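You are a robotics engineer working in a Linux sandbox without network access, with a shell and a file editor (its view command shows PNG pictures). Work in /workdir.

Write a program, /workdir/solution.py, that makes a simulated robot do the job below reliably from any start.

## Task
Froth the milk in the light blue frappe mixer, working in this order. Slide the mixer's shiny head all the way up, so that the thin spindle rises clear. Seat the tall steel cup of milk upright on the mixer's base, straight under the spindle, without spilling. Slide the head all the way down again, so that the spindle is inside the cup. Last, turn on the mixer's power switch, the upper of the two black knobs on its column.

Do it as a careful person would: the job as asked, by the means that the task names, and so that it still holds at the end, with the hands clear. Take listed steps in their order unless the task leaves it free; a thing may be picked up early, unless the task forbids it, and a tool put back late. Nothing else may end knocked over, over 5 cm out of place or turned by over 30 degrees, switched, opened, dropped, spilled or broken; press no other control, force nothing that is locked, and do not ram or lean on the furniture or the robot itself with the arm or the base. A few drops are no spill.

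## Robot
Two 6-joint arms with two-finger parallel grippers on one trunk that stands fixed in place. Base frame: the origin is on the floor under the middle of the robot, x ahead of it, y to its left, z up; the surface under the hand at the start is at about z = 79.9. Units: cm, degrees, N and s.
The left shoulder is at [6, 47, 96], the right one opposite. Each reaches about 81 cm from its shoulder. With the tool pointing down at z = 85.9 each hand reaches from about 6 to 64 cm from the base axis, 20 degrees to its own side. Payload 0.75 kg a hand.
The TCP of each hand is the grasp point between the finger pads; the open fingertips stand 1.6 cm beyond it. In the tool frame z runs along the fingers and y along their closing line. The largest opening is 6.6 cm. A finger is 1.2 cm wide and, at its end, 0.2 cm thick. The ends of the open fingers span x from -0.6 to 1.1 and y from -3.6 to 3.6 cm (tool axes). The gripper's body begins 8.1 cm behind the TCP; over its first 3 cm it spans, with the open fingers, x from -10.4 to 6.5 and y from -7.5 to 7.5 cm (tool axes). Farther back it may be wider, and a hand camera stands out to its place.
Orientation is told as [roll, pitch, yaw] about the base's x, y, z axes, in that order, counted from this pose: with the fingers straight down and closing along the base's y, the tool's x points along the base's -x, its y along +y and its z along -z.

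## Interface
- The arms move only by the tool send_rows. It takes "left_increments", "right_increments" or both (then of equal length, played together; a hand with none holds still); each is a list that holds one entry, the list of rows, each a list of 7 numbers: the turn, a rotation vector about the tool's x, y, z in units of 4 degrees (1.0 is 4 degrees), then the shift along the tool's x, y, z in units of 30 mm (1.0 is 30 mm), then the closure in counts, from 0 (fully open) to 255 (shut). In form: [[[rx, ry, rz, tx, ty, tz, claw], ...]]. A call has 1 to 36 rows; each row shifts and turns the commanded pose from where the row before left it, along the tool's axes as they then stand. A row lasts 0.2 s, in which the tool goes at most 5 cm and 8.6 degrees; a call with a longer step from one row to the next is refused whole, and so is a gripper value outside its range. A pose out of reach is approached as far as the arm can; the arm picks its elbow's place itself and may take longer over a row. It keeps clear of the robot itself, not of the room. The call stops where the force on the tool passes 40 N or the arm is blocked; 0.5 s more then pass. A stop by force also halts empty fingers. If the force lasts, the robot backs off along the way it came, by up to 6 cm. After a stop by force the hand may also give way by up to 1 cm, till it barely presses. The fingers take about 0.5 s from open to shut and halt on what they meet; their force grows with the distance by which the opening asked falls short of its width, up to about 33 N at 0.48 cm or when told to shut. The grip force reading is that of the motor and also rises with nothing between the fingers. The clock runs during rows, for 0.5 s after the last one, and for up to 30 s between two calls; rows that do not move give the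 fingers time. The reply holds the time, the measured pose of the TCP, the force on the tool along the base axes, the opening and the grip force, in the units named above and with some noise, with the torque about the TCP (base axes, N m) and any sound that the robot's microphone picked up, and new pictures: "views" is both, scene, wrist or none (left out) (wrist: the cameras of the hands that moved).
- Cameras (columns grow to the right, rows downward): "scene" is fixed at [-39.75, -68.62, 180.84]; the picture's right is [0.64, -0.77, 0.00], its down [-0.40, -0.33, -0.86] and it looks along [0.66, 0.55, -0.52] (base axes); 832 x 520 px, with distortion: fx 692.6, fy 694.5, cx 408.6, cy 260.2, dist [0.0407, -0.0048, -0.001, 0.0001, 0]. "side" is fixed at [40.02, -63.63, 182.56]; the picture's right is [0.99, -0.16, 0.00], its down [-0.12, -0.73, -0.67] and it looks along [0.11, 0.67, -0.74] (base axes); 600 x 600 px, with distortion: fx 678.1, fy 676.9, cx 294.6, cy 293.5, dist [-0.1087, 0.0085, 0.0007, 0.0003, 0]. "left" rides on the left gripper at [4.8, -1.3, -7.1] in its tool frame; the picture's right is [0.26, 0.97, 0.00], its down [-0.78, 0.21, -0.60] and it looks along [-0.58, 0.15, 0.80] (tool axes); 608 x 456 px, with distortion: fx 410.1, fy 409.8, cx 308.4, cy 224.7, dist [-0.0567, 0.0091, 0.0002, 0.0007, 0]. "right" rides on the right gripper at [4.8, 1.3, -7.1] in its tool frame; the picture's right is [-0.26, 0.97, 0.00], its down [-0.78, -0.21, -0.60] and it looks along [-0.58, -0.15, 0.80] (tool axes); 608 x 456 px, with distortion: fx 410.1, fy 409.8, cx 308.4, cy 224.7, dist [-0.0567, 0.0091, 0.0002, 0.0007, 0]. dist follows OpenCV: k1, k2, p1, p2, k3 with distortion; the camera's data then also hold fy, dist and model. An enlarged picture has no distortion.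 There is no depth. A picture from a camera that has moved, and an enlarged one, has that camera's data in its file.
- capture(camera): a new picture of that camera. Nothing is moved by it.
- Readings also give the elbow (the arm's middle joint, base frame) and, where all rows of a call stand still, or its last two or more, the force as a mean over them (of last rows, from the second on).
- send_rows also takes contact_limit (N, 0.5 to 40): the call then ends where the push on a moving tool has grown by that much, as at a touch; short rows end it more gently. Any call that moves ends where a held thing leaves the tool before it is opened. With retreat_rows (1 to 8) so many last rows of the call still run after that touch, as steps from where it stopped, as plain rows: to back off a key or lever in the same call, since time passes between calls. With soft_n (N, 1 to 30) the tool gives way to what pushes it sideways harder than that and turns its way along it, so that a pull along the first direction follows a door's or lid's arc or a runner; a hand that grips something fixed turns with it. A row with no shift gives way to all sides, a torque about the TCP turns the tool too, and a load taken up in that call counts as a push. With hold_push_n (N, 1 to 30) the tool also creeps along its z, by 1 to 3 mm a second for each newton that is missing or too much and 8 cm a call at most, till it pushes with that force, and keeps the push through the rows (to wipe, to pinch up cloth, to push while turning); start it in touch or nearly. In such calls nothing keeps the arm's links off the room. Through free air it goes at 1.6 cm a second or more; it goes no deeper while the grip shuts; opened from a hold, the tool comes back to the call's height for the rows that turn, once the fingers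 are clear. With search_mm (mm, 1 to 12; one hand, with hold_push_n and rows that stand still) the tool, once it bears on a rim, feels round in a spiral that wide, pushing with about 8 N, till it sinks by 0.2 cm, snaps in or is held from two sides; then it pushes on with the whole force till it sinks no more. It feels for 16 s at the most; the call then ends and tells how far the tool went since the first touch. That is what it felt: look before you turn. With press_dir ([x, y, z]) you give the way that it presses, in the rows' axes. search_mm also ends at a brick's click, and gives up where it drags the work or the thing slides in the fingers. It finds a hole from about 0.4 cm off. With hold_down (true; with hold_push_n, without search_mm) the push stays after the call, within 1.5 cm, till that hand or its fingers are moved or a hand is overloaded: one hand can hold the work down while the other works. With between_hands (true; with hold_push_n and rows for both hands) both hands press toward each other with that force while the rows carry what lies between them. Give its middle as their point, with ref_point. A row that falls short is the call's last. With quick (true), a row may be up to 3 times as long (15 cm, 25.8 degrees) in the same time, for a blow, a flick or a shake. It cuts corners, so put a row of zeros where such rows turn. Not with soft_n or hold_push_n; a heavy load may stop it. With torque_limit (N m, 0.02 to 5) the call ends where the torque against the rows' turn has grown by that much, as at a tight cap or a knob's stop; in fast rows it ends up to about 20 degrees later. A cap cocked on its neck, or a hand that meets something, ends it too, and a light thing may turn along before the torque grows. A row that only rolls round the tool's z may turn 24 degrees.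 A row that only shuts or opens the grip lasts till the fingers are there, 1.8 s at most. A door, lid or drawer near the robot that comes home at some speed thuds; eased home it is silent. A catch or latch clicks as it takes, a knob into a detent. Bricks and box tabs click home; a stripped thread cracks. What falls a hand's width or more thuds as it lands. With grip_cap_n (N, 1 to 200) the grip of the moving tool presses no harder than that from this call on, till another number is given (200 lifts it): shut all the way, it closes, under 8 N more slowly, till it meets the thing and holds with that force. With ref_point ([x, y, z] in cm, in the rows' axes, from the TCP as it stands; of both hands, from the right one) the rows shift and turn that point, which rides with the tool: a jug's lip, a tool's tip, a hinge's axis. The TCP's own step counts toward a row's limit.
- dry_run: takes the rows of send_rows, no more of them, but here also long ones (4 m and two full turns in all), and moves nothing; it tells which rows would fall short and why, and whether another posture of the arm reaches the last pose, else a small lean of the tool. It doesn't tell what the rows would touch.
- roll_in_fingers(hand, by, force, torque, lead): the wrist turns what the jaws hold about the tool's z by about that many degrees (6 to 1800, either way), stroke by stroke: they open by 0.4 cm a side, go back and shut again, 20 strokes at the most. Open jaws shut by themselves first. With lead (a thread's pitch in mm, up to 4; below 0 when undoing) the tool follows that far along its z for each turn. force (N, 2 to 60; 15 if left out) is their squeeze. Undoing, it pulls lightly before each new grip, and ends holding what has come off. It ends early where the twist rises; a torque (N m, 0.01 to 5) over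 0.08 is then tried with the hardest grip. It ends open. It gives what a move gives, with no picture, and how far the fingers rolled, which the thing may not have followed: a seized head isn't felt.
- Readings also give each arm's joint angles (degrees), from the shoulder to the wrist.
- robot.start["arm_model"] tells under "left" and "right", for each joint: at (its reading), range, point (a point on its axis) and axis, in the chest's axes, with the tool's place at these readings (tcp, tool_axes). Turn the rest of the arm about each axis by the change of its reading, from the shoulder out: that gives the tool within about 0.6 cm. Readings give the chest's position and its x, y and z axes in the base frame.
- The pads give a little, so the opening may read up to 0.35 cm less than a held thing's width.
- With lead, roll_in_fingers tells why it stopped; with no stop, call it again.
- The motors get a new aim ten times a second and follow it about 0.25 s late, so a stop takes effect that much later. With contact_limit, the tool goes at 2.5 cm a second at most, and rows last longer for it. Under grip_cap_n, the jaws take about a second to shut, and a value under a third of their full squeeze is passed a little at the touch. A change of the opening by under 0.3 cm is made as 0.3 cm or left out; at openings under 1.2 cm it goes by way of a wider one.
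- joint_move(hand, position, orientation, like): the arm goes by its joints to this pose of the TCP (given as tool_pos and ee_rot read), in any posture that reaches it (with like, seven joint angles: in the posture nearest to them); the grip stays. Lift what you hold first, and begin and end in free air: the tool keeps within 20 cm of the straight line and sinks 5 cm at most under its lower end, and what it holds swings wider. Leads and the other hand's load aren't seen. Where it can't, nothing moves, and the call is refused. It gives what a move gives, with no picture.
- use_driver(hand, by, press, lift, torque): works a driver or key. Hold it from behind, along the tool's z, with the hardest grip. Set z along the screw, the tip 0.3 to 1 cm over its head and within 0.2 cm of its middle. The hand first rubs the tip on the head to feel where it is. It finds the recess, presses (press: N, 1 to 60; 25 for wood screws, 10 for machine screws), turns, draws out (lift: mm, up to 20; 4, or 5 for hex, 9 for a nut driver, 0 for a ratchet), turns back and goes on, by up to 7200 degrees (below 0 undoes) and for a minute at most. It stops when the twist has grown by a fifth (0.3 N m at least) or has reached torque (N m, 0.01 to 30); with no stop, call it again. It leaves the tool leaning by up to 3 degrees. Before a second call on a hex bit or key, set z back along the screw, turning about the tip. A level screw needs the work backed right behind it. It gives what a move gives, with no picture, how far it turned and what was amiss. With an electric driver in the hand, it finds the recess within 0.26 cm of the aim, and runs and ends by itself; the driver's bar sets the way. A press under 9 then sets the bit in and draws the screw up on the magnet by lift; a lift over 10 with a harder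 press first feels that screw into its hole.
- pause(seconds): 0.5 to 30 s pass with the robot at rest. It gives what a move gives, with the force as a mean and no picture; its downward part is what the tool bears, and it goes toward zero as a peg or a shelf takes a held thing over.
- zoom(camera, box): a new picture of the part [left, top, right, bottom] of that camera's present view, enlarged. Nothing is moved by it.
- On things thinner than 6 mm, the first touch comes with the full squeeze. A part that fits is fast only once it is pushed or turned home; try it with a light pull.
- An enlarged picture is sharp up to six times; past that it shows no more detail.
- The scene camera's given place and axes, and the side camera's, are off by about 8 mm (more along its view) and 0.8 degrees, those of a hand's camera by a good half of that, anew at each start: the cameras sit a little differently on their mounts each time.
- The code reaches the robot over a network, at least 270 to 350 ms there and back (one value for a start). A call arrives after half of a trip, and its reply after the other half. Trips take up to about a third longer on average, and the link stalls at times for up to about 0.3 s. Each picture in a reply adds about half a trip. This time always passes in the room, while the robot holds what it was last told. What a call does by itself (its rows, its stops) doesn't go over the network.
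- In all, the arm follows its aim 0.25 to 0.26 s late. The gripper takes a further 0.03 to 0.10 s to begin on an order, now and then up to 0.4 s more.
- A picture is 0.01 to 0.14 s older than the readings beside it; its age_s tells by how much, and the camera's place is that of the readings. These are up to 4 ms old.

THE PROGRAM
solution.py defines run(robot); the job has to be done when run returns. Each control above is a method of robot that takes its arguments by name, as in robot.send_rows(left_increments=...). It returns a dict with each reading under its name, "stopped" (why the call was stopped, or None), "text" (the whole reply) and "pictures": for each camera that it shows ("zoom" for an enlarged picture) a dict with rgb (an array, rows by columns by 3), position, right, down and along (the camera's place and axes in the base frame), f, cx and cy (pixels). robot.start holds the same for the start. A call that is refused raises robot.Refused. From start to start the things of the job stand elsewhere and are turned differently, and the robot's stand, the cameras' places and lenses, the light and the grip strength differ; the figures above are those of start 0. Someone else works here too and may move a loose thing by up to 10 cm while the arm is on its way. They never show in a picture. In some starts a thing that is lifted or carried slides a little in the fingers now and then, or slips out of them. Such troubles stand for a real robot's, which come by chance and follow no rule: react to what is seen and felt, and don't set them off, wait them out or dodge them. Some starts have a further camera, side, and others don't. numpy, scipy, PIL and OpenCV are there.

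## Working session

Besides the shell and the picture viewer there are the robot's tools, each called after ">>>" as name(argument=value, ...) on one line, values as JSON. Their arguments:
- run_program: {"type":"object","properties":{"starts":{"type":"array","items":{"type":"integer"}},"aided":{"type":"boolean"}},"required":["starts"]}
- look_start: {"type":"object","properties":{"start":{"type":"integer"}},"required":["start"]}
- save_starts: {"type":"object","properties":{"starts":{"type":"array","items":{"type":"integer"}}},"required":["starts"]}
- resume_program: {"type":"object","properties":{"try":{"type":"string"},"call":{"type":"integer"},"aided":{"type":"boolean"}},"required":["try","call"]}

Start 0 reads:
t: 0.0
left_tool_pos: [30.03, 47.04, 115.77]
left_ee_rot: [0.1, 0.4, 0.2]
left_contact_force: [-0.2, 0.6, 0.8]
left_ft_torque: [-0.04, 0.06, 0.02]
left_grip_width: 6.6
left_grip_force: 0.1
left_joint angles: [0.0, -19.3, 0.0, 90.9, -0.1, 108.8, 0.1]
left_elbow: [1.71, 46.99, 126.32]
right_tool_pos: [30.06, -47.0, 115.76]
right_ee_rot: [-0.1, 0.4, 0.2]
right_contact_force: [0.2, -0.6, -1.0]
right_ft_torque: [0.01, -0.02, 0.06]
right_grip_width: 6.6
right_grip_force: 0.1
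right_joint angles: [0.1, -19.3, 0.0, 90.9, -0.1, 108.8, -0.2]
right_elbow: [1.7, -47.01, 126.3]
chest position: [0.01, -0.01, 96.0]
chest axes: [[1.0, 0.0, 0.0], [0.0, 1.0, 0.0], [0.0, 0.0, 1.0]]
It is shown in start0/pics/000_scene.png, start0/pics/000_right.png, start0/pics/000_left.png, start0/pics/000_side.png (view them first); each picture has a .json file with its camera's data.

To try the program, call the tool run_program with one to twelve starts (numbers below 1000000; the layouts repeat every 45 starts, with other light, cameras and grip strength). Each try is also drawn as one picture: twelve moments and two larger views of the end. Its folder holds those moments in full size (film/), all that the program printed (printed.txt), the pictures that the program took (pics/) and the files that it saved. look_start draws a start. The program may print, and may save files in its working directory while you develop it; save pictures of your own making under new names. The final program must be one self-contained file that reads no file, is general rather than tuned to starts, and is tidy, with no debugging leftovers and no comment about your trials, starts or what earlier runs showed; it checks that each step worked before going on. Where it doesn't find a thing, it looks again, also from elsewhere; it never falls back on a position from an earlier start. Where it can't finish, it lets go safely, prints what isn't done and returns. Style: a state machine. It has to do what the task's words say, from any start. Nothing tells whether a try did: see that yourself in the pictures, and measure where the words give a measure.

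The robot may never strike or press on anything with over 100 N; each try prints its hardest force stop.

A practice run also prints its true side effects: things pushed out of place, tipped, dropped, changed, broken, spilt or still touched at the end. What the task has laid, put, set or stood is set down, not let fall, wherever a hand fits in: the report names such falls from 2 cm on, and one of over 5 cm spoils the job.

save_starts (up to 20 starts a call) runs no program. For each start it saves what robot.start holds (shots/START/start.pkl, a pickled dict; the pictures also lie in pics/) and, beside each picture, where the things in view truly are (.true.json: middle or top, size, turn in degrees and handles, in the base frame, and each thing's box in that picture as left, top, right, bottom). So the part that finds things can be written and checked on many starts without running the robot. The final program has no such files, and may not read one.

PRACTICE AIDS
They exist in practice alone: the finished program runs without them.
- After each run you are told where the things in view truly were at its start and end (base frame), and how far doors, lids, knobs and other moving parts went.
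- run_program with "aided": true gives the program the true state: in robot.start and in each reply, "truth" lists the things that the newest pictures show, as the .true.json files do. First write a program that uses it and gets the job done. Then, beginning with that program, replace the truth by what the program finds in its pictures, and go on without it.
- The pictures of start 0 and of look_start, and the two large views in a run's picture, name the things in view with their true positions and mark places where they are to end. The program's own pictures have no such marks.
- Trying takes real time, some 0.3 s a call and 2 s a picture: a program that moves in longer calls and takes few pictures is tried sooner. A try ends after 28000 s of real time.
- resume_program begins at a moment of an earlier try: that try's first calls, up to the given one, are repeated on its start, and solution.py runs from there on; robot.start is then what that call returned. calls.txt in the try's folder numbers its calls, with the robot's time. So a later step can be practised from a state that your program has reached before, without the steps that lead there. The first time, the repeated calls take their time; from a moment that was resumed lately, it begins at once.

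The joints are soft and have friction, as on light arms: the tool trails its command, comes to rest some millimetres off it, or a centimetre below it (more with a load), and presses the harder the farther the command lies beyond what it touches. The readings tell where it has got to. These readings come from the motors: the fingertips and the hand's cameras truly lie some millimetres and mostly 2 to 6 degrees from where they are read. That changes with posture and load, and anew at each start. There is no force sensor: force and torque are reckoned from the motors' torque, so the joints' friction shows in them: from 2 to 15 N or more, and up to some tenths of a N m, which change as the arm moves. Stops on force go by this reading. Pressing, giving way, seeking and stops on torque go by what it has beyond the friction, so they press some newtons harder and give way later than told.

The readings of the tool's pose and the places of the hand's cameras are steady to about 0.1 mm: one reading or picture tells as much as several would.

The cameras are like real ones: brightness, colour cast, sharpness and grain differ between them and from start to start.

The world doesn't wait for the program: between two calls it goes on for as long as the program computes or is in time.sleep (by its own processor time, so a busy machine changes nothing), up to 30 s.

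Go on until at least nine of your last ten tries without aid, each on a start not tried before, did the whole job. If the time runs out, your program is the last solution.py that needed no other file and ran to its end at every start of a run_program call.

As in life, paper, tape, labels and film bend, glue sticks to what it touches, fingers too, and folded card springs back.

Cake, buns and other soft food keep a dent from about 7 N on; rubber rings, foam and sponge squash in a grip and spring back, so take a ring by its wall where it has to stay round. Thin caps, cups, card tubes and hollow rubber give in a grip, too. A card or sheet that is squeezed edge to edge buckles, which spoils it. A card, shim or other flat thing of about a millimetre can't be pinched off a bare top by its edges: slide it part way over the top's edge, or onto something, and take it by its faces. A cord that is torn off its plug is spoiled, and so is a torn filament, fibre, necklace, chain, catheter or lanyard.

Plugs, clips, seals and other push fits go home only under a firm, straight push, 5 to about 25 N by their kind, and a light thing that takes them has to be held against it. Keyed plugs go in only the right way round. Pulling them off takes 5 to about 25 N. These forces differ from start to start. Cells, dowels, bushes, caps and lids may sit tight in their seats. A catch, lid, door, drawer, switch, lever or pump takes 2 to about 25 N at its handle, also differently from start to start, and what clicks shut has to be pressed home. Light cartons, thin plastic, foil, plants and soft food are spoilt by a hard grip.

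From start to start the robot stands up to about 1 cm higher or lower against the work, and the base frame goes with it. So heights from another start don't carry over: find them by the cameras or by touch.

```bash
cd /workdir && ls -laR . | head -50 && for f in start0/pics/*.json; do echo $f; cat $f; echo; done; nproc; free -g; python3 -c "import cv2, scipy, numpy; print(cv2.__version__, scipy.__version__, numpy.__version__)"; pip list 2>/dev/null | head -60
```

```text
.:
total 16
drwxr-xr-x  4 agent agent 4096 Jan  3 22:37 .
drwxr-xr-x 22 root  root  4096 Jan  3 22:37 ..
drwxr-xr-x  2 agent agent 4096 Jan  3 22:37 pics
drwxr-xr-x  3 agent agent 4096 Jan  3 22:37 start0

./pics:
total 8
drwxr-xr-x 2 agent agent 4096 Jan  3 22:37 .
drwxr-xr-x 4 agent agent 4096 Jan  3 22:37 ..

./start0:
total 12
drwxr-xr-x 3 agent agent 4096 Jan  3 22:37 .
drwxr-xr-x 4 agent agent 4096 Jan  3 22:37 ..
drwxr-xr-x 2 agent agent 4096 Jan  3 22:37 pics

./start0/pics:
total 2052
drwxr-xr-x 2 agent agent   4096 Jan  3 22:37 .
drwxr-xr-x 3 agent agent   4096 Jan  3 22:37 ..
-rw-r--r-- 1 agent agent    274 Jan  1  1970 000_left.json
-rw-r--r-- 1 agent agent 412406 Jan  1  1970 000_left.png
-rw-r--r-- 1 agent agent    276 Jan  1  1970 000_right.json
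-rw-r--r-- 1 agent agent 413022 Jan  1  1970 000_right.png
-rw-r--r-- 1 agent agent    276 Jan  1  1970 000_scene.json
-rw-r--r-- 1 agent agent 723655 Jan  1  1970 000_scene.png
-rw-r--r-- 1 agent agent    274 Jan  1  1970 000_side.json
-rw-r--r-- 1 agent agent 522903 Jan  1  1970 000_side.png
start0/pics/000_left.json
{"position": [25.22, 45.81, 122.88], "right": [-0.2595, 0.9658, 0.0044], "down": [0.7792, 0.2067, 0.5916], "along": [0.5705, 0.1569, -0.8061], "f": 410.1, "cx": 308.4, "cy": 224.7, "fy": 409.8, "dist": [-0.0567, 0.0091, 0.0002, 0.0007, 0], "model": "radial", "age_s": 0.037}
start0/pics/000_right.json
{"position": [25.43, -45.67, 122.98], "right": [0.2535, 0.9673, -0.0033], "down": [0.781, -0.2027, 0.5908], "along": [0.5708, -0.1524, -0.8068], "f": 410.1, "cx": 308.4, "cy": 224.7, "fy": 409.8, "dist": [-0.0567, 0.0091, 0.0002, 0.0007, 0], "model": "radial", "age_s": 0.022}
start0/pics/000_scene.json
{"position": [-39.75, -68.62, 180.84], "right": [0.6419, -0.7668, 0.0], "down": [-0.3975, -0.3327, -0.8552], "along": [0.6558, 0.5489, -0.5183], "f": 692.6, "cx": 408.6, "cy": 260.2, "fy": 694.5, "dist": [0.0407, -0.0048, -0.001, 0.0001, 0], "model": "radial", "age_s": 0.039}
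start0/pics/000_side.json
{"position": [40.02, -63.63, 182.56], "right": [0.9873, -0.1589, 0.0], "down": [-0.1174, -0.7296, -0.6737], "along": [0.1071, 0.6651, -0.739], "f": 678.1, "cx": 294.6, "cy": 293.5, "fy": 676.9, "dist": [-0.1087, 0.0085, 0.0007, 0.0003, 0], "model": "radial", "age_s": 0.052}
2
               total        used        free      shared  buff/cache   available
Mem:               3           0           3           0           0           3
Swap:              0           0           0
4.12.0 1.16.1 2.3.5
```

View /workdir/start0/pics/000_scene.png

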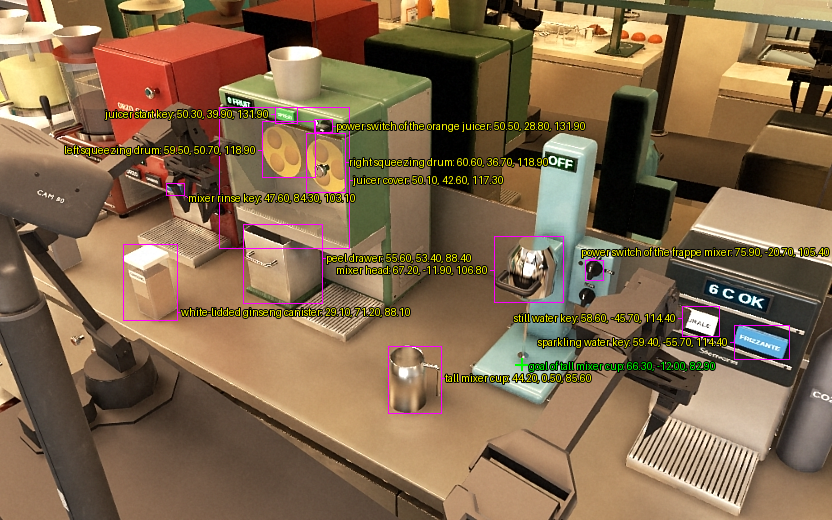

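View /workdir/start0/pics/000_side.png

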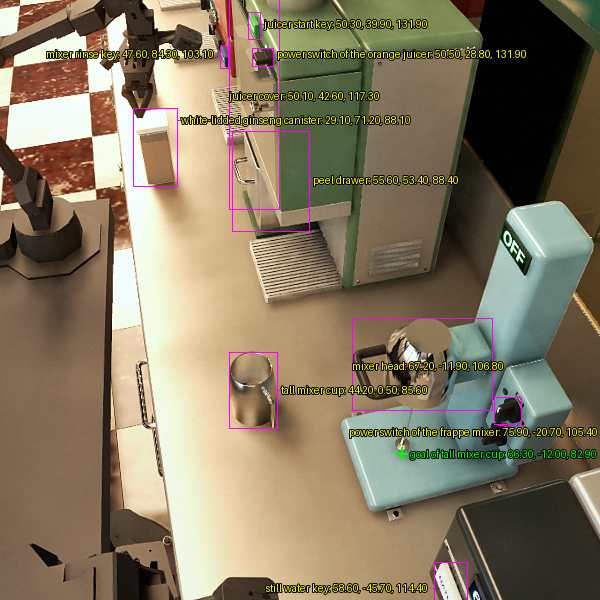

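View /workdir/start0/pics/000_right.png

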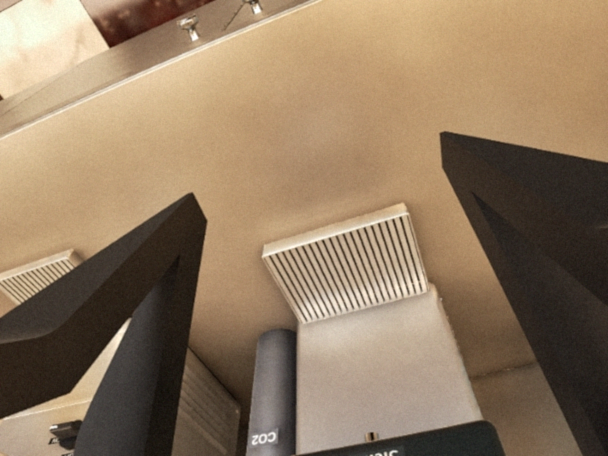

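View /workdir/start0/pics/000_left.png

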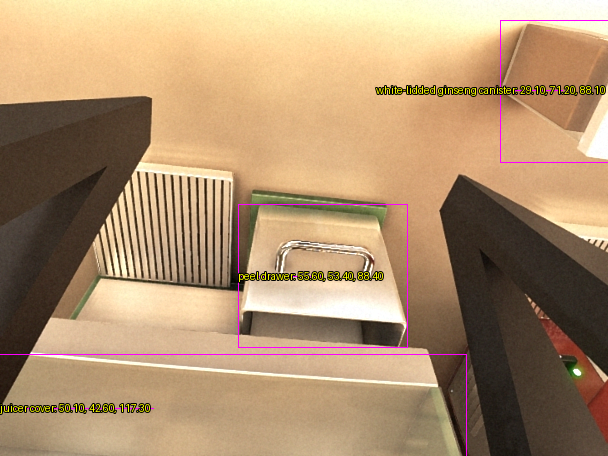

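>>> save_starts(starts=[0,1,2,3,4,5,6,7,8,9,10,11,12,13,14,15,16,17,18,19])

```text
shots/0: start.pkl, pics/000_scene.true.json, pics/000_right.true.json, pics/000_left.true.json, pics/000_side.true.json
shots/1: start.pkl, pics/000_scene.true.json, pics/000_right.true.json, pics/000_left.true.json, pics/000_side.true.json
shots/2: start.pkl, pics/000_scene.true.json, pics/000_right.true.json, pics/000_left.true.json, pics/000_side.true.json
shots/3: start.pkl, pics/000_scene.true.json, pics/000_right.true.json, pics/000_left.true.json, pics/000_side.true.json
shots/4: start.pkl, pics/000_scene.true.json, pics/000_right.true.json, pics/000_left.true.json, pics/000_side.true.json
shots/5: start.pkl, pics/000_scene.true.json, pics/000_right.true.json, pics/000_left.true.json, pics/000_side.true.json
shots/6: start.pkl, pics/000_scene.true.json, pics/000_right.true.json, pics/000_left.true.json, pics/000_side.true.json
shots/7: start.pkl, pics/000_scene.true.json, pics/000_right.true.json, pics/000_left.true.json, pics/000_side.true.json
shots/8: start.pkl, pics/000_scene.true.json, pics/000_right.true.json, pics/000_left.true.json, pics/000_side.true.json
shots/9: start.pkl, pics/000_scene.true.json, pics/000_right.true.json, pics/000_left.true.json, pics/000_side.true.json
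shots/10: start.pkl, pics/000_scene.true.json, pics/000_right.true.json, pics/000_left.true.json, pics/000_side.true.json
shots/11: start.pkl, pics/000_scene.true.json, pics/000_right.true.json, pics/000_left.true.json, pics/000_side.true.json
shots/12: start.pkl, pics/000_scene.true.json, pics/000_right.true.json, pics/000_left.true.json, pics/000_side.true.json
shots/13: start.pkl, pics/000_scene.true.json, pics/000_right.true.json, pics/000_left.true.json, pics/000_side.true.json
shots/14: start.pkl, pics/000_scene.true.json, pics/000_right.true.json, pics/000_left.true.json, pics/000_side.true.json
shots/15: start.pkl, pics/000_scene.true.json, pics/000_right.true.json, pics/000_left.true.json, pics/000_side.true.json
shots/16: start.pkl, pics/000_scene.true.json, pics/000_right.true.json, pics/000_left.true.json, pics/000_side.true.json
shots/17: start.pkl, pics/000_scene.true.json, pics/000_right.true.json, pics/000_left.true.json, pics/000_side.true.json
shots/18: start.pkl, pics/000_scene.true.json, pics/000_right.true.json, pics/000_left.true.json, pics/000_side.true.json
shots/19: start.pkl, pics/000_scene.true.json, pics/000_right.true.json, pics/000_left.true.json, pics/000_side.true.json
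```

```bash
cd /workdir && ls -R shots/0 shots/1; cat shots/0/pics/000_scene.true.json; echo; python3 -c "
import pickle
d=pickle.load(open('shots/0/start.pkl','rb'))
for k,v in d.items():
    if k=='pictures':
        for c,p in v.items():
            print(c,{kk:(vv if kk!='rgb' else vv.shape) for kk,vv in p.items()})
    else: print(k,repr(v))
"
```

```text
shots/0:
pics
start.pkl

shots/0/pics:
000_left.json
000_left.png
000_left.true.json
000_right.json
000_right.png
000_right.true.json
000_scene.json
000_scene.png
000_scene.true.json
000_side.json
000_side.png
000_side.true.json

shots/1:
pics
start.pkl

shots/1/pics:
000_left.json
000_left.png
000_left.true.json
000_right.json
000_right.png
000_right.true.json
000_scene.json
000_scene.png
000_scene.true.json
000_side.json
000_side.png
000_side.true.json
{"time_s": 0.0, "things": [{"name": "mixer head", "centre": [67.2, -11.9, 106.8], "handles": [[57.6, -12.7, 106.9]], "moves": "slides", "axis": [0.0, 0.0, -1.0], "now": 12.0, "shut_open": [0.0, 12.0], "box": [494, 236, 563, 302]}, {"name": "tall mixer cup", "centre": [44.2, 0.5, 85.6], "size": [11.3, 8.0, 11.5], "yaw": 113.0, "tilt": 0, "foot_top_z": [79.9, 91.4], "box": [388, 346, 441, 413]}, {"name": "mixer cup stand", "top": [66.3, -12.0, 82.9], "size": [9.0, 9.0], "yaw": -85.0}, {"name": "power switch of the frappe mixer", "centre": [75.9, -20.7, 105.4], "handles": [[75.1, -20.8, 105.4]], "moves": "turns", "axis": [1.0, 0.08, 0.0], "pivot": [77.0, -20.6, 105.4], "now": 0.0, "shut_open": [0.0, 90.0], "box": [585, 260, 603, 280]}, {"name": "juicer cover", "centre": [50.1, 42.6, 117.3], "handles": [[48.8, 29.2, 122.9]], "moves": "turns", "axis": [0.0, 0.0, -1.0], "pivot": [48.4, 60.4, 79.9], "now": 0.0, "shut_open": [0.0, 95.0], "box": [219, 107, 349, 248]}, {"name":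 "juicer start key", "centre": [50.3, 39.9, 131.9], "handles": [[49.9, 39.8, 131.9]], "moves": "slides", "axis": [1.0, 0.08, 0.0], "now": -0.0, "shut_open": [0.0, 0.4], "box": [275, 107, 297, 123]}, {"name": "still water key", "centre": [58.6, -45.7, 114.4], "handles": [[58.2, -45.8, 114.4]], "moves": "slides", "axis": [1.0, 0.08, 0.0], "now": -0.0, "shut_open": [0.0, 0.4], "box": [682, 306, 719, 336]}, {"name": "left squeezing drum", "centre": [59.5, 50.7, 118.9], "moves": "turns", "axis": [1.0, 0.08, 0.0], "pivot": [60.0, 50.7, 118.9], "now": -0.0, "shut_open": [0.0, 360.0], "box": [262, 121, 315, 177]}, {"name": "sparkling water key", "centre": [59.4, -55.7, 114.4], "handles": [[59.0, -55.7, 114.4]], "moves": "slides", "axis": [1.0, 0.08, 0.0], "now": -0.0, "shut_open": [0.0, 0.4], "box": [734, 325, 789, 359]}, {"name": "power switch of the orange juicer", "centre": [50.5, 28.8, 131.9], "handles": [[49.9, 28.8, 131.9]], "moves": "turns", "axis": [1.0, 0.08, 0.0], "pivot": [51.8, 28.9, 131.9], "now": 90.0, "shut_open": [0.0, 90.0], "box": [314, 119, 332, 132]}, {"name": "right squeezing drum", "centre": [60.6, 36.7, 118.9], "moves": "turns", "axis": [1.0, 0.08, 0.0], "pivot": [61.1, 36.8, 118.9], "now": -0.0, "shut_open": [0.0, 360.0], "box": [306, 133, 345, 192]}, {"name": "white-lidded ginseng canister", "centre": [29.1, 71.2, 88.1], "size": [7.4, 7.4, 16.4], "yaw": -85.0, "tilt": 0, "foot_top_z": [79.9, 96.3], "box": [123, 244, 177, 320]}, {"name": "peel drawer", "centre": [55.6, 53.4, 88.4], "handles": [[46.7, 52.6, 92.9]], "moves": "slides", "axis": [-1.0, -0.08, 0.0], "now": 0.0, "shut_open": [0.0, 11.0], "box": [243, 224, 322, 303]}, {"name": "mixer rinse key", "centre": [47.6, 84.3, 103.1], "handles": [[47.2, 84.3, 103.1]], "moves": "slides", "axis": [1.0, 0.08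, 0.0], "now": -0.0, "shut_open": [0.0, 0.4], "box": [166, 183, 184, 195]}]}
stopped None
text 't: 0.0\nleft_tool_pos: [30.03, 47.04, 115.77]\nleft_ee_rot: [0.1, 0.4, 0.2]\nleft_contact_force: [-0.2, 0.6, 0.8]\nleft_ft_torque: [-0.04, 0.06, 0.02]\nleft_grip_width: 6.6\nleft_grip_force: 0.1\nleft_joint angles: [0.0, -19.3, 0.0, 90.9, -0.1, 108.8, 0.1]\nleft_elbow: [1.71, 46.99, 126.32]\nright_tool_pos: [30.06, -47.0, 115.76]\nright_ee_rot: [-0.1, 0.4, 0.2]\nright_contact_force: [0.2, -0.6, -1.0]\nright_ft_torque: [0.01, -0.02, 0.06]\nright_grip_width: 6.6\nright_grip_force: 0.1\nright_joint angles: [0.1, -19.3, 0.0, 90.9, -0.1, 108.8, -0.2]\nright_elbow: [1.7, -47.01, 126.3]\nchest position: [0.01, -0.01, 96.0]\nchest axes: [[1.0, 0.0, 0.0], [0.0, 1.0, 0.0], [0.0, 0.0, 1.0]]'
t 0.0
left_tool_pos [30.03, 47.04, 115.77]
left_ee_rot [0.1, 0.4, 0.2]
left_contact_force [-0.2, 0.6, 0.8]
left_ft_torque [-0.04, 0.06, 0.02]
left_grip_width 6.6
left_grip_force 0.1
left_joint angles [0.0, -19.3, 0.0, 90.9, -0.1, 108.8, 0.1]
left_elbow [1.71, 46.99, 126.32]
right_tool_pos [30.06, -47.0, 115.76]
right_ee_rot [-0.1, 0.4, 0.2]
right_contact_force [0.2, -0.6, -1.0]
right_ft_torque [0.01, -0.02, 0.06]
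right_grip_width 6.6
right_grip_force 0.1
right_joint angles [0.1, -19.3, 0.0, 90.9, -0.1, 108.8, -0.2]
right_elbow [1.7, -47.01, 126.3]
chest position [0.01, -0.01, 96.0]
chest axes [[1.0, 0.0, 0.0], [0.0, 1.0, 0.0], [0.0, 0.0, 1.0]]
scene {'position': array([-39.75, -68.62, 180.84]), 'right': array([ 0.6419, -0.7668,  0.    ]), 'down': array([-0.3975, -0.3327, -0.8552]), 'along': array([ 0.6558,  0.5489, -0.5183]), 'f': 692.6, 'cx': 408.6, 'cy': 260.2, 'fy': 694.5, 'dist': array([ 0.0407, -0.0048, -0.001 ,  0.0001,  0.    ]), 'model': 'radial', 'age_s': 0.039, 'rgb': (520, 832, 3)}
right {'position': array([ 25.43, -45.67, 122.98]), 'right': array([ 0.2535,  0.9673, -0.0033]), 'down': array([ 0.781 , -0.2027,  0.5908]), 'along': array([ 0.5708, -0.1524, -0.8068]), 'f': 410.1, 'cx': 308.4, 'cy': 224.7, 'fy': 409.8, 'dist': array([-0.0567,  0.0091,  0.0002,  0.0007,  0.    ]), 'model': 'radial', 'age_s': 0.022, 'rgb': (456, 608, 3)}
left {'position': array([ 25.22,  45.81, 122.88]), 'right': array([-0.2595,  0.9658,  0.0044]), 'down': array([0.7792, 0.2067, 0.5916]), 'along': array([ 0.5705,  0.1569, -0.8061]), 'f': 410.1, 'cx': 308.4, 'cy': 224.7, 'fy': 409.8, 'dist': array([-0.0567,  0.0091,  0.0002,  0.0007,  0.    ]), 'model': 'radial', 'age_s': 0.037, 'rgb': (456, 608, 3)}
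side {'position': array([ 40.02, -63.63, 182.56]), 'right': array([ 0.9873, -0.1589,  0.    ]), 'down': array([-0.1174, -0.7296, -0.6737]), 'along': array([ 0.1071,  0.6651, -0.739 ]), 'f': 678.1, 'cx': 294.6, 'cy': 293.5, 'fy': 676.9, 'dist': array([-0.1087,  0.0085,  0.0007,  0.0003,  0.    ]), 'model': 'radial', 'age_s': 0.052, 'rgb': (600, 600, 3)}
arm_model {'left': {'at': [0.01, -19.32, 0.0, 90.92, -0.15, 108.82, 0.14], 'range': [[-175.0, 175.0], [-104.0, 70.0], [0.0, 0.0], [2.0, 178.0], [-175.0, 175.0], [-105.0, 126.0], [-175.0, 175.0]], 'point': [[6.0, 47.0, -4.8], [6.0, 47.0, 0.0], [6.0, 47.0, 0.0], [1.69, 47.0, 30.28], [20.67, 47.0, 36.59], [30.16, 47.0, 39.75], [30.08, 47.02, 29.28]], 'axis': [[0.0, 0.0, -1.0], [0.0001, 1.0, 0.0], [0.0, 0.0, 0.0], [0.0001, 1.0, 0.0], [-0.9489, 0.0001, -0.3157], [-0.0007, 1.0, 0.0025], [0.0073, -0.0024, 1.0]], 'slides': [False, False, False, False, False, False, False], 'tcp': [30.02, 47.05, 19.78], 'tool_axes': [[-1.0, -0.0039, 0.0065], [-0.0039, 1.0, 0.0025], [-0.0065, 0.0025, -1.0]]}, 'right': {'at': [0.06, -19.28, 0.0, 90.92, -0.08, 108.84, -0.2], 'range': [[-175.0, 175.0], [-104.0, 70.0], [0.0, 0.0], [2.0, 178.0], [-175.0, 175.0], [-105.0, 126.0], [-175.0, 175.0]], 'point': [[6.0, -47.0, -4.81], [6.0, -47.0, 0.0], [6.0, -47.0, 0.0], [1.72, -47.0, 30.28], [20.7, -46.99, 36.58], [30.19, -46.98, 39.73], [30.1, -46.99, 29.26]], 'axis': [[0.0, 0.0, 1.0], [-0.001, 1.0, 0.0], [0.0, 0.0, 0.0], [-0.001, 1.0, 0.0], [0.9491, 0.001, 0.3149], [-0.0006, 1.0, -0.0014], [-0.0084, -0.0014, -1.0]], 'slides': [False, False, False, False, False, False, False], 'tcp': [30.03, -47.0, 19.76], 'tool_axes': [[-1.0, -0.0033, 0.0076], [-0.0033, 1.0, -0.0013], [-0.0076, -0.0014, -1.0]]}}
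```

>>> save_starts(starts=[20,21,22,23,24,25,26,27,28,29])

```text
shots/20: start.pkl, pics/000_scene.true.json, pics/000_right.true.json, pics/000_left.true.json, pics/000_side.true.json
shots/21: start.pkl, pics/000_scene.true.json, pics/000_right.true.json, pics/000_left.true.json, pics/000_side.true.json
shots/22: start.pkl, pics/000_scene.true.json, pics/000_right.true.json, pics/000_left.true.json, pics/000_side.true.json
shots/23: start.pkl, pics/000_scene.true.json, pics/000_right.true.json, pics/000_left.true.json, pics/000_side.true.json
shots/24: start.pkl, pics/000_scene.true.json, pics/000_right.true.json, pics/000_left.true.json, pics/000_side.true.json
shots/25: start.pkl, pics/000_scene.true.json, pics/000_right.true.json, pics/000_left.true.json, pics/000_side.true.json
shots/26: start.pkl, pics/000_scene.true.json, pics/000_right.true.json, pics/000_left.true.json, pics/000_side.true.json
shots/27: start.pkl, pics/000_scene.true.json, pics/000_right.true.json, pics/000_left.true.json, pics/000_side.true.json
shots/28: start.pkl, pics/000_scene.true.json, pics/000_right.true.json, pics/000_left.true.json, pics/000_side.true.json
shots/29: start.pkl, pics/000_scene.true.json, pics/000_right.true.json, pics/000_left.true.json, pics/000_side.true.json
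```

```bash
cd /workdir && cat > summ.py <<'E'
import pickle,json,glob,os,sys
import numpy as np
def truth(s):
    T={}
    for f in glob.glob(f'shots/{s}/pics/*.true.json'):
        for t in json.load(open(f))['things']:
            T.setdefault(t['name'],t)
    return T
if __name__=='__main__':
  for s in sorted(int(x) for x in os.listdir('shots')):
    d=pickle.load(open(f'shots/{s}/start.pkl','rb'))
    T=truth(s)
    c=T.get('tall mixer cup',{}); h=T.get('mixer head',{}); st=T.get('mixer cup stand',{}); k=T.get('power switch of the frappe mixer',{})
    sc=d['pictures']['scene']
    print(s,'side' if 'side' in d['pictures'] else '    ','cup',c.get('centre'),c.get('size'),c.get('yaw'),'| st',st.get('top'),st.get('yaw'),'| hd',h.get('handles'),h.get('now'),h.get('shut_open'),'| kn',k.get('handles'),k.get('now'),k.get('axis'))
  for s in sorted(int(x) for x in os.listdir('shots')):
    d=pickle.load(open(f'shots/{s}/start.pkl','rb'))
    sc=d['pictures']['scene']
    print(s,sc['position'],sc['along'],sc['f'],sc['rgb'].shape,d['left_tool_pos'],d['chest position'], d['pictures']['side']['position'] if 'side' in d['pictures'] else '')
E
python3 summ.py
```

```text
0 side cup [44.2, 0.5, 85.6] [11.3, 8.0, 11.5] 113.0 | st [66.3, -12.0, 82.9] -85.0 | hd [[57.6, -12.7, 106.9]] 12.0 [0.0, 12.0] | kn [[75.1, -20.8, 105.4]] 0.0 [1.0, 0.08, 0.0]
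1 side cup [43.4, 26.8, 86.4] [11.3, 8.0, 11.5] 53.0 | st [61.9, 4.1, 83.6] -87.0 | hd [[53.2, 3.6, 107.6]] 12.0 [0.0, 12.0] | kn [[70.5, -5.0, 106.1]] 0.0 [1.0, 0.05, 0.0]
2 side cup [53.5, 11.3, 84.8] [11.3, 8.0, 11.5] -142.0 | st [67.9, -13.1, 82.1] -85.0 | hd [[59.3, -13.9, 106.1]] 12.0 [0.0, 12.0] | kn [[76.9, -21.9, 104.6]] 0.0 [1.0, 0.09, 0.0]
3 side cup [64.6, 11.9, 85.7] [11.3, 8.0, 11.5] -58.0 | st [60.8, -4.4, 82.9] -88.0 | hd [[52.1, -4.6, 106.9]] 12.0 [0.0, 12.0] | kn [[69.2, -13.6, 105.4]] 0.0 [1.0, 0.03, 0.0]
4 side cup [54.6, 23.6, 85.4] [11.3, 8.0, 11.5] -164.0 | st [64.7, -4.9, 82.6] -95.0 | hd [[56.0, -4.1, 106.6]] 12.0 [0.0, 12.0] | kn [[71.9, -15.1, 105.1]] 0.0 [1.0, -0.09, 0.0]
5 side cup [72.3, 14.6, 86.5] [11.3, 8.0, 11.5] 142.0 | st [62.1, -2.9, 83.8] -93.0 | hd [[53.4, -2.4, 107.7]] 12.0 [0.0, 12.0] | kn [[69.7, -12.8, 106.2]] 0.0 [1.0, -0.05, 0.0]
6 side cup [48.0, 18.0, 85.4] [11.3, 8.0, 11.5] -95.0 | st [61.2, 0.1, 82.6] -87.0 | hd [[52.5, -0.3, 106.6]] 12.0 [0.0, 12.0] | kn [[69.7, -9.1, 105.1]] 0.0 [1.0, 0.04, 0.0]
7 side cup [57.8, 13.2, 86.1] [11.3, 8.0, 11.5] 166.0 | st [64.8, -13.2, 83.4] -94.0 | hd [[56.1, -12.6, 107.3]] 12.0 [0.0, 12.0] | kn [[72.2, -23.2, 105.8]] 0.0 [1.0, -0.07, 0.0]
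8 side cup [54.2, 20.2, 86.3] [11.3, 8.0, 11.5] -161.0 | st [62.9, 1.2, 83.6] -91.0 | hd [[54.3, 1.4, 107.6]] 12.0 [0.0, 12.0] | kn [[70.8, -8.5, 106.1]] 0.0 [1.0, -0.02, 0.0]
9 side cup [37.0, 20.9, 86.7] [11.3, 8.0, 11.5] 75.0 | st [67.6, -8.9, 83.9] -83.0 | hd [[58.9, -9.9, 107.9]] 12.0 [0.0, 12.0] | kn [[76.7, -17.4, 106.4]] 0.0 [0.99, 0.12, 0.0]
10 side cup [65.6, 10.7, 85.1] [11.3, 8.0, 11.5] 167.0 | st [69.7, -16.4, 82.3] -84.0 | hd [[61.1, -17.3, 106.3]] 12.0 [0.0, 12.0] | kn [[78.7, -25.1, 104.8]] 0.0 [1.0, 0.1, 0.0]
11 side cup [47.1, 11.5, 86.6] [11.3, 8.0, 11.5] 1.0 | st [62.4, -9.5, 83.8] -94.0 | hd [[53.7, -8.9, 107.8]] 12.0 [0.0, 12.0] | kn [[69.8, -19.6, 106.3]] 0.0 [1.0, -0.07, 0.0]
12 side cup [67.9, 15.4, 84.9] [11.3, 8.0, 11.5] 1.0 | st [66.7, -10.3, 82.1] -86.0 | hd [[58.0, -10.9, 106.1]] 12.0 [0.0, 12.0] | kn [[75.4, -19.3, 104.6]] 0.0 [1.0, 0.06, 0.0]
13 side cup [47.3, 3.5, 86.5] [11.3, 8.0, 11.5] 27.0 | st [69.3, -19.1, 83.8] -83.0 | hd [[60.6, -20.1, 107.8]] 12.0 [0.0, 12.0] | kn [[78.4, -27.6, 106.3]] 0.0 [0.99, 0.12, 0.0]
14 side cup [57.8, 27.2, 86.7] [11.3, 8.0, 11.5] -126.0 | st [63.9, -4.2, 83.9] -94.0 | hd [[55.2, -3.5, 107.9]] 12.0 [0.0, 12.0] | kn [[71.2, -14.3, 106.4]] 0.0 [1.0, -0.08, 0.0]
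15 side cup [58.8, 16.6, 85.8] [11.3, 8.0, 11.5] -62.0 | st [61.3, -1.0, 83.1] -90.0 | hd [[52.6, -1.0, 107.1]] 12.0 [0.0, 12.0] | kn [[69.4, -10.5, 105.6]] 0.0 [1.0, 0.0, 0.0]
16 side cup [57.5, 12.9, 85.7] [11.3, 8.0, 11.5] -77.0 | st [63.8, -3.9, 82.9] -94.0 | hd [[55.1, -3.3, 106.9]] 12.0 [0.0, 12.0] | kn [[71.2, -14.0, 105.4]] 0.0 [1.0, -0.07, 0.0]
17 side cup [43.8, 9.6, 85.4] [11.3, 8.0, 11.5] -127.0 | st [63.9, -5.5, 82.6] -90.0 | hd [[55.2, -5.5, 106.6]] 12.0 [0.0, 12.0] | kn [[72.0, -15.0, 105.1]] 0.0 [1.0, 0.0, 0.0]
18 side cup [68.6, 52.6, 85.1] [11.3, 8.0, 11.5] 135.0 | st [66.5, 35.7, 82.4] -83.0 | hd [[57.9, 34.7, 106.4]] 12.0 [0.0, 12.0] | kn [[75.7, 27.2, 104.9]] 0.0 [0.99, 0.12, 0.0]
19 side cup [63.4, 15.0, 86.6] [11.3, 8.0, 11.5] -110.0 | st [65.3, -9.3, 83.9] -93.0 | hd [[56.6, -8.9, 107.9]] 12.0 [0.0, 12.0] | kn [[72.9, -19.2, 106.4]] 0.0 [1.0, -0.05, 0.0]
20 side cup [53.0, -6.1, 85.0] [11.3, 8.0, 11.5] -95.0 | st [71.3, -14.4, 82.3] -85.0 | hd [[62.6, -15.1, 106.3]] 12.0 [0.0, 12.0] | kn [[80.1, -23.1, 104.8]] 0.0 [1.0, 0.08, 0.0]
21 side cup [61.4, 12.4, 86.5] [11.3, 8.0, 11.5] 15.0 | st [62.7, -1.8, 83.7] -91.0 | hd [[54.0, -1.6, 107.7]] 12.0 [0.0, 12.0] | kn [[70.6, -11.5, 106.2]] 0.0 [1.0, -0.02, 0.0]
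22 side cup [42.0, 36.8, 85.9] [11.3, 8.0, 11.5] 125.0 | st [61.5, 3.8, 83.2] -92.0 | hd [[52.8, 4.2, 107.2]] 12.0 [0.0, 12.0] | kn [[69.2, -6.0, 105.7]] 0.0 [1.0, -0.04, 0.0]
23 side cup [49.5, 15.1, 86.5] [11.3, 8.0, 11.5] 175.0 | st [64.9, -10.7, 83.8] -93.0 | hd [[56.3, -10.1, 107.8]] 12.0 [0.0, 12.0] | kn [[72.5, -20.6, 106.3]] 0.0 [1.0, -0.06, 0.0]
24 side cup [42.9, 8.6, 84.9] [11.3, 8.0, 11.5] 29.0 | st [61.0, -0.7, 82.2] -87.0 | hd [[52.3, -1.1, 106.2]] 12.0 [0.0, 12.0] | kn [[69.5, -9.9, 104.7]] 0.0 [1.0, 0.05, 0.0]
25 side cup [41.3, 9.7, 86.6] [11.3, 8.0, 11.5] -13.0 | st [63.6, -6.3, 83.8] -88.0 | hd [[54.9, -6.7, 107.8]] 12.0 [0.0, 12.0] | kn [[72.1, -15.4, 106.3]] 0.0 [1.0, 0.04, 0.0]
26 side cup [56.6, 7.9, 86.4] [11.3, 8.0, 11.5] 161.0 | st [69.6, -14.6, 83.6] -84.0 | hd [[60.9, -15.5, 107.6]] 12.0 [0.0, 12.0] | kn [[78.6, -23.2, 106.1]] 0.0 [1.0, 0.1, 0.0]
27 side cup [42.9, 19.8, 84.9] [11.3, 8.0, 11.5] -50.0 | st [67.2, -4.5, 82.2] -96.0 | hd [[58.5, -3.6, 106.2]] 12.0 [0.0, 12.0] | kn [[74.2, -14.9, 104.7]] 0.0 [0.99, -0.11, 0.0]
28 side cup [53.9, 16.0, 86.0] [11.3, 8.0, 11.5] -172.0 | st [63.5, -9.5, 83.3] -92.0 | hd [[54.8, -9.2, 107.3]] 12.0 [0.0, 12.0] | kn [[71.3, -19.2, 105.8]] 0.0 [1.0, -0.03, 0.0]
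29 side cup [41.1, 16.3, 85.7] [11.3, 8.0, 11.5] -93.0 | st [59.8, -0.4, 83.0] -90.0 | hd [[51.1, -0.4, 106.9]] 12.0 [0.0, 12.0] | kn [[68.0, -9.8, 105.4]] 0.0 [1.0, 0.01, 0.0]
0 [-39.75 -68.62 180.84] [ 0.6558  0.5489 -0.5183] 692.6 (520, 832, 3) [30.03, 47.04, 115.77] [0.01, -0.01, 96.0] [ 40.02 -63.63 182.56]
1 [  8.88 -58.47 177.8 ] [ 0.3129  0.5925 -0.7424] 444.1 (520, 832, 3) [30.04, 47.05, 115.71] [0.01, -0.01, 96.0] [  4.71  57.99 176.92]
2 [  3.31 -42.25 185.1 ] [ 0.5272  0.4376 -0.7284] 692.6 (520, 832, 3) [30.0, 47.0, 115.73] [0.0, 0.01, 95.99] [ 47.52 -85.98 211.21]
3 [  7.61 -61.71 171.97] [ 0.3596  0.6238 -0.6939] 486.3 (520, 832, 3) [29.98, 47.05, 115.75] [0.0, 0.0, 96.01] [ -24.99 -110.93  218.22]
4 [ -2.32 -59.58 170.94] [ 0.4897  0.5884 -0.6434] 522.0 (520, 832, 3) [29.98, 46.97, 115.76] [0.0, 0.0, 96.0] [ -42.54 -104.25  215.79]
5 [ 19.8   52.45 188.46] [ 0.3225 -0.5858 -0.7436] 692.6 (520, 832, 3) [30.06, 47.02, 115.8] [-0.02, 0.01, 95.99] [ 15.81 -52.37 188.46]
6 [ 29.94 -64.22 179.9 ] [ 0.1862  0.7147 -0.6742] 692.6 (520, 832, 3) [30.02, 47.06, 115.72] [-0.01, 0.0, 96.01] [1.400e-01 8.007e+01 2.045e+02]
7 [ 14.67  47.38 189.25] [ 0.312  -0.5734 -0.7575] 648.5 (520, 832, 3) [30.0, 46.96, 115.81] [0.01, -0.0, 96.01] [ 41.34 -61.51 189.24]
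8 [ 27.1  -61.15 183.99] [ 0.2282  0.6868 -0.6901] 692.6 (520, 832, 3) [30.04, 47.0, 115.8] [0.01, 0.01, 96.0] [ 22.63  58.18 183.93]
9 [-33.73 -95.96 229.22] [ 0.4364  0.5591 -0.7049] 692.6 (520, 832, 3) [30.02, 47.05, 115.73] [0.01, 0.02, 95.99] [  1.05 -53.01 178.52]
10 [ 29.95 -98.36 196.61] [ 0.1916  0.7195 -0.6675] 692.6 (520, 832, 3) [29.99, 47.07, 115.73] [-0.0, 0.0, 96.01] [-34.7  -54.04 196.66]
11 [ 24.37  49.61 191.42] [ 0.1825 -0.5823 -0.7922] 682.9 (520, 832, 3) [30.03, 47.01, 115.74] [0.01, -0.0, 96.03] [ 48.78 -56.57 191.42]
12 [  8.42 -61.   173.19] [ 0.4599  0.5373 -0.707 ] 505.1 (520, 832, 3) [30.0, 46.94, 115.73] [-0.01, -0.0, 96.0] [ 19.92  48.56 191.13]
13 [ 47.64 -70.41 178.55] [ 0.0755  0.6612 -0.7464] 692.6 (520, 832, 3) [30.03, 46.96, 115.73] [0.0, 0.01, 95.99] [-22.39 -65.4  201.76]
14 [  7.58  42.46 189.05] [ 0.447  -0.4263 -0.7864] 617.2 (520, 832, 3) [29.99, 47.05, 115.71] [0.01, 0.0, 96.02] [-10.53 -58.97 216.14]
15 [ -9.24 -55.43 163.55] [ 0.5819  0.5899 -0.5599] 534.4 (520, 832, 3) [30.04, 47.04, 115.76] [-0.0, -0.0, 96.01] [ -9.34  61.01 211.94]
16 [ 26.9  -67.16 180.25] [ 0.2356  0.7083 -0.6655] 692.6 (520, 832, 3) [30.01, 47.02, 115.78] [0.01, -0.0, 96.0] [  8.52  83.37 204.51]
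17 [ 38.16 -69.28 175.45] [ 0.1004  0.7455 -0.6589] 692.6 (520, 832, 3) [30.0, 46.99, 115.73] [-0.01, -0.0, 96.0] [-30.76 -61.57 196.26]
18 [ 51.5   85.47 183.76] [ 0.0286 -0.6308 -0.7754] 458.4 (520, 832, 3) [30.05, 46.97, 115.77] [0.02, -0.01, 95.99] [-22.58  79.99 207.25]
19 [  4.76 -49.78 183.17] [ 0.5242  0.5016 -0.6882] 692.6 (520, 832, 3) [30.0, 47.03, 115.74] [-0.01, 0.01, 96.01] [ 23.64  60.69 183.17]
20 [-11.12 -40.48 173.42] [ 0.6266  0.487  -0.6085] 692.6 (520, 832, 3) [30.05, 47.05, 115.73] [0.02, 0.01, 95.98] [ 64.89 -60.6  186.54]
21 [  4.69 -47.28 184.09] [ 0.5046  0.5224 -0.6873] 692.6 (520, 832, 3) [30.0, 47.07, 115.73] [0.01, -0.01, 96.02] [ 24.51  59.52 184.06]
22 [ 36.25  54.52 189.01] [ 0.0436 -0.5061 -0.8614] 460.8 (520, 832, 3) [30.06, 47.03, 115.77] [0.0, -0.02, 96.0] [ 27.34 -53.92 189.13]
23 [ 31.   -92.3  205.86] [ 0.1463  0.6937 -0.7053] 692.6 (520, 832, 3) [30.0, 47.04, 115.73] [0.01, -0.01, 95.99] [ -3.93  75.69 205.83]
24 [ 54.75  53.83 189.5 ] [-0.118  -0.5689 -0.8139] 692.6 (520, 832, 3) [30.01, 47.01, 115.73] [-0.01, 0.01, 96.01] [ 56.38 -56.25 186.62]
25 [ -1.99 -61.61 165.9 ] [ 0.4838  0.6424 -0.5944] 517.7 (520, 832, 3) [30.02, 46.94, 115.74] [-0.02, 0.01, 95.99] [ 41.44  22.33 205.5 ]
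26 [ 26.93 -78.65 162.77] [ 0.2999  0.7964 -0.5251] 654.4 (520, 832, 3) [29.98, 47.02, 115.76] [0.01, 0.02, 95.99] [ 60.14 -86.69 211.74]
27 [ 29.75  63.37 180.53] [ 0.1422 -0.6718 -0.727 ] 587.4 (520, 832, 3) [30.01, 47.02, 115.75] [-0.01, -0.01, 95.99] [ 11.92 -59.69 180.6 ]
28 [ -6.68 -58.78 164.24] [ 0.5819  0.5841 -0.5659] 550.4 (520, 832, 3) [30.03, 47.04, 115.74] [0.0, -0.01, 96.0] [ 29.85 -11.52 206.43]
29 [ 28.34 -59.31 183.69] [ 0.1625  0.675  -0.7197] 692.6 (520, 832, 3) [30.03, 47.04, 115.74] [0.03, 0.0, 96.0] [ 32.76  59.63 183.65]
```

```bash
cd /workdir && mkdir -p v && cat > mont.py <<'E'
import cv2,sys,numpy as np
def mont(ims,cols,w=None,h=None):
    if w is None: h,w=ims[0].shape[:2]
    out=[]
    for im in ims:
        s=min(w/im.shape[1],h/im.shape[0])
        r=cv2.resize(im,(int(im.shape[1]*s),int(im.shape[0]*s)),interpolation=cv2.INTER_AREA if s<1 else cv2.INTER_CUBIC)
        c=np.zeros((h,w,3),np.uint8); c[:r.shape[0],:r.shape[1]]=r if r.ndim==3 else r[...,None]
        out.append(c)
    while len(out)%cols: out.append(np.zeros((h,w,3),np.uint8))
    return np.vstack([np.hstack(out[i:i+cols]) for i in range(0,len(out),cols)])
def lab(im,t):
    im=im.copy(); cv2.putText(im,str(t),(5,22),cv2.FONT_HERSHEY_SIMPLEX,0.7,(0,0,0),4); cv2.putText(im,str(t),(5,22),cv2.FONT_HERSHEY_SIMPLEX,0.7,(0,255,255),2); return im
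if __name__=='__main__':
    out=sys.argv[1]; cols=int(sys.argv[2]); w=int(sys.argv[3]); h=int(sys.argv[4])
    cv2.imwrite(out,mont([lab(cv2.imread(f),f[-28:]) for f in sys.argv[5:]],cols,w,h))
E
python3 mont.py v/a.jpg 3 640 400 shots/{1,2,3,5,7,9,14,18,22}/pics/000_scene.png; python3 mont.py v/b.jpg 3 640 400 shots/{10,11,12,13,20,24,25,26,27}/pics/000_scene.png
```

```text
(no output)
```

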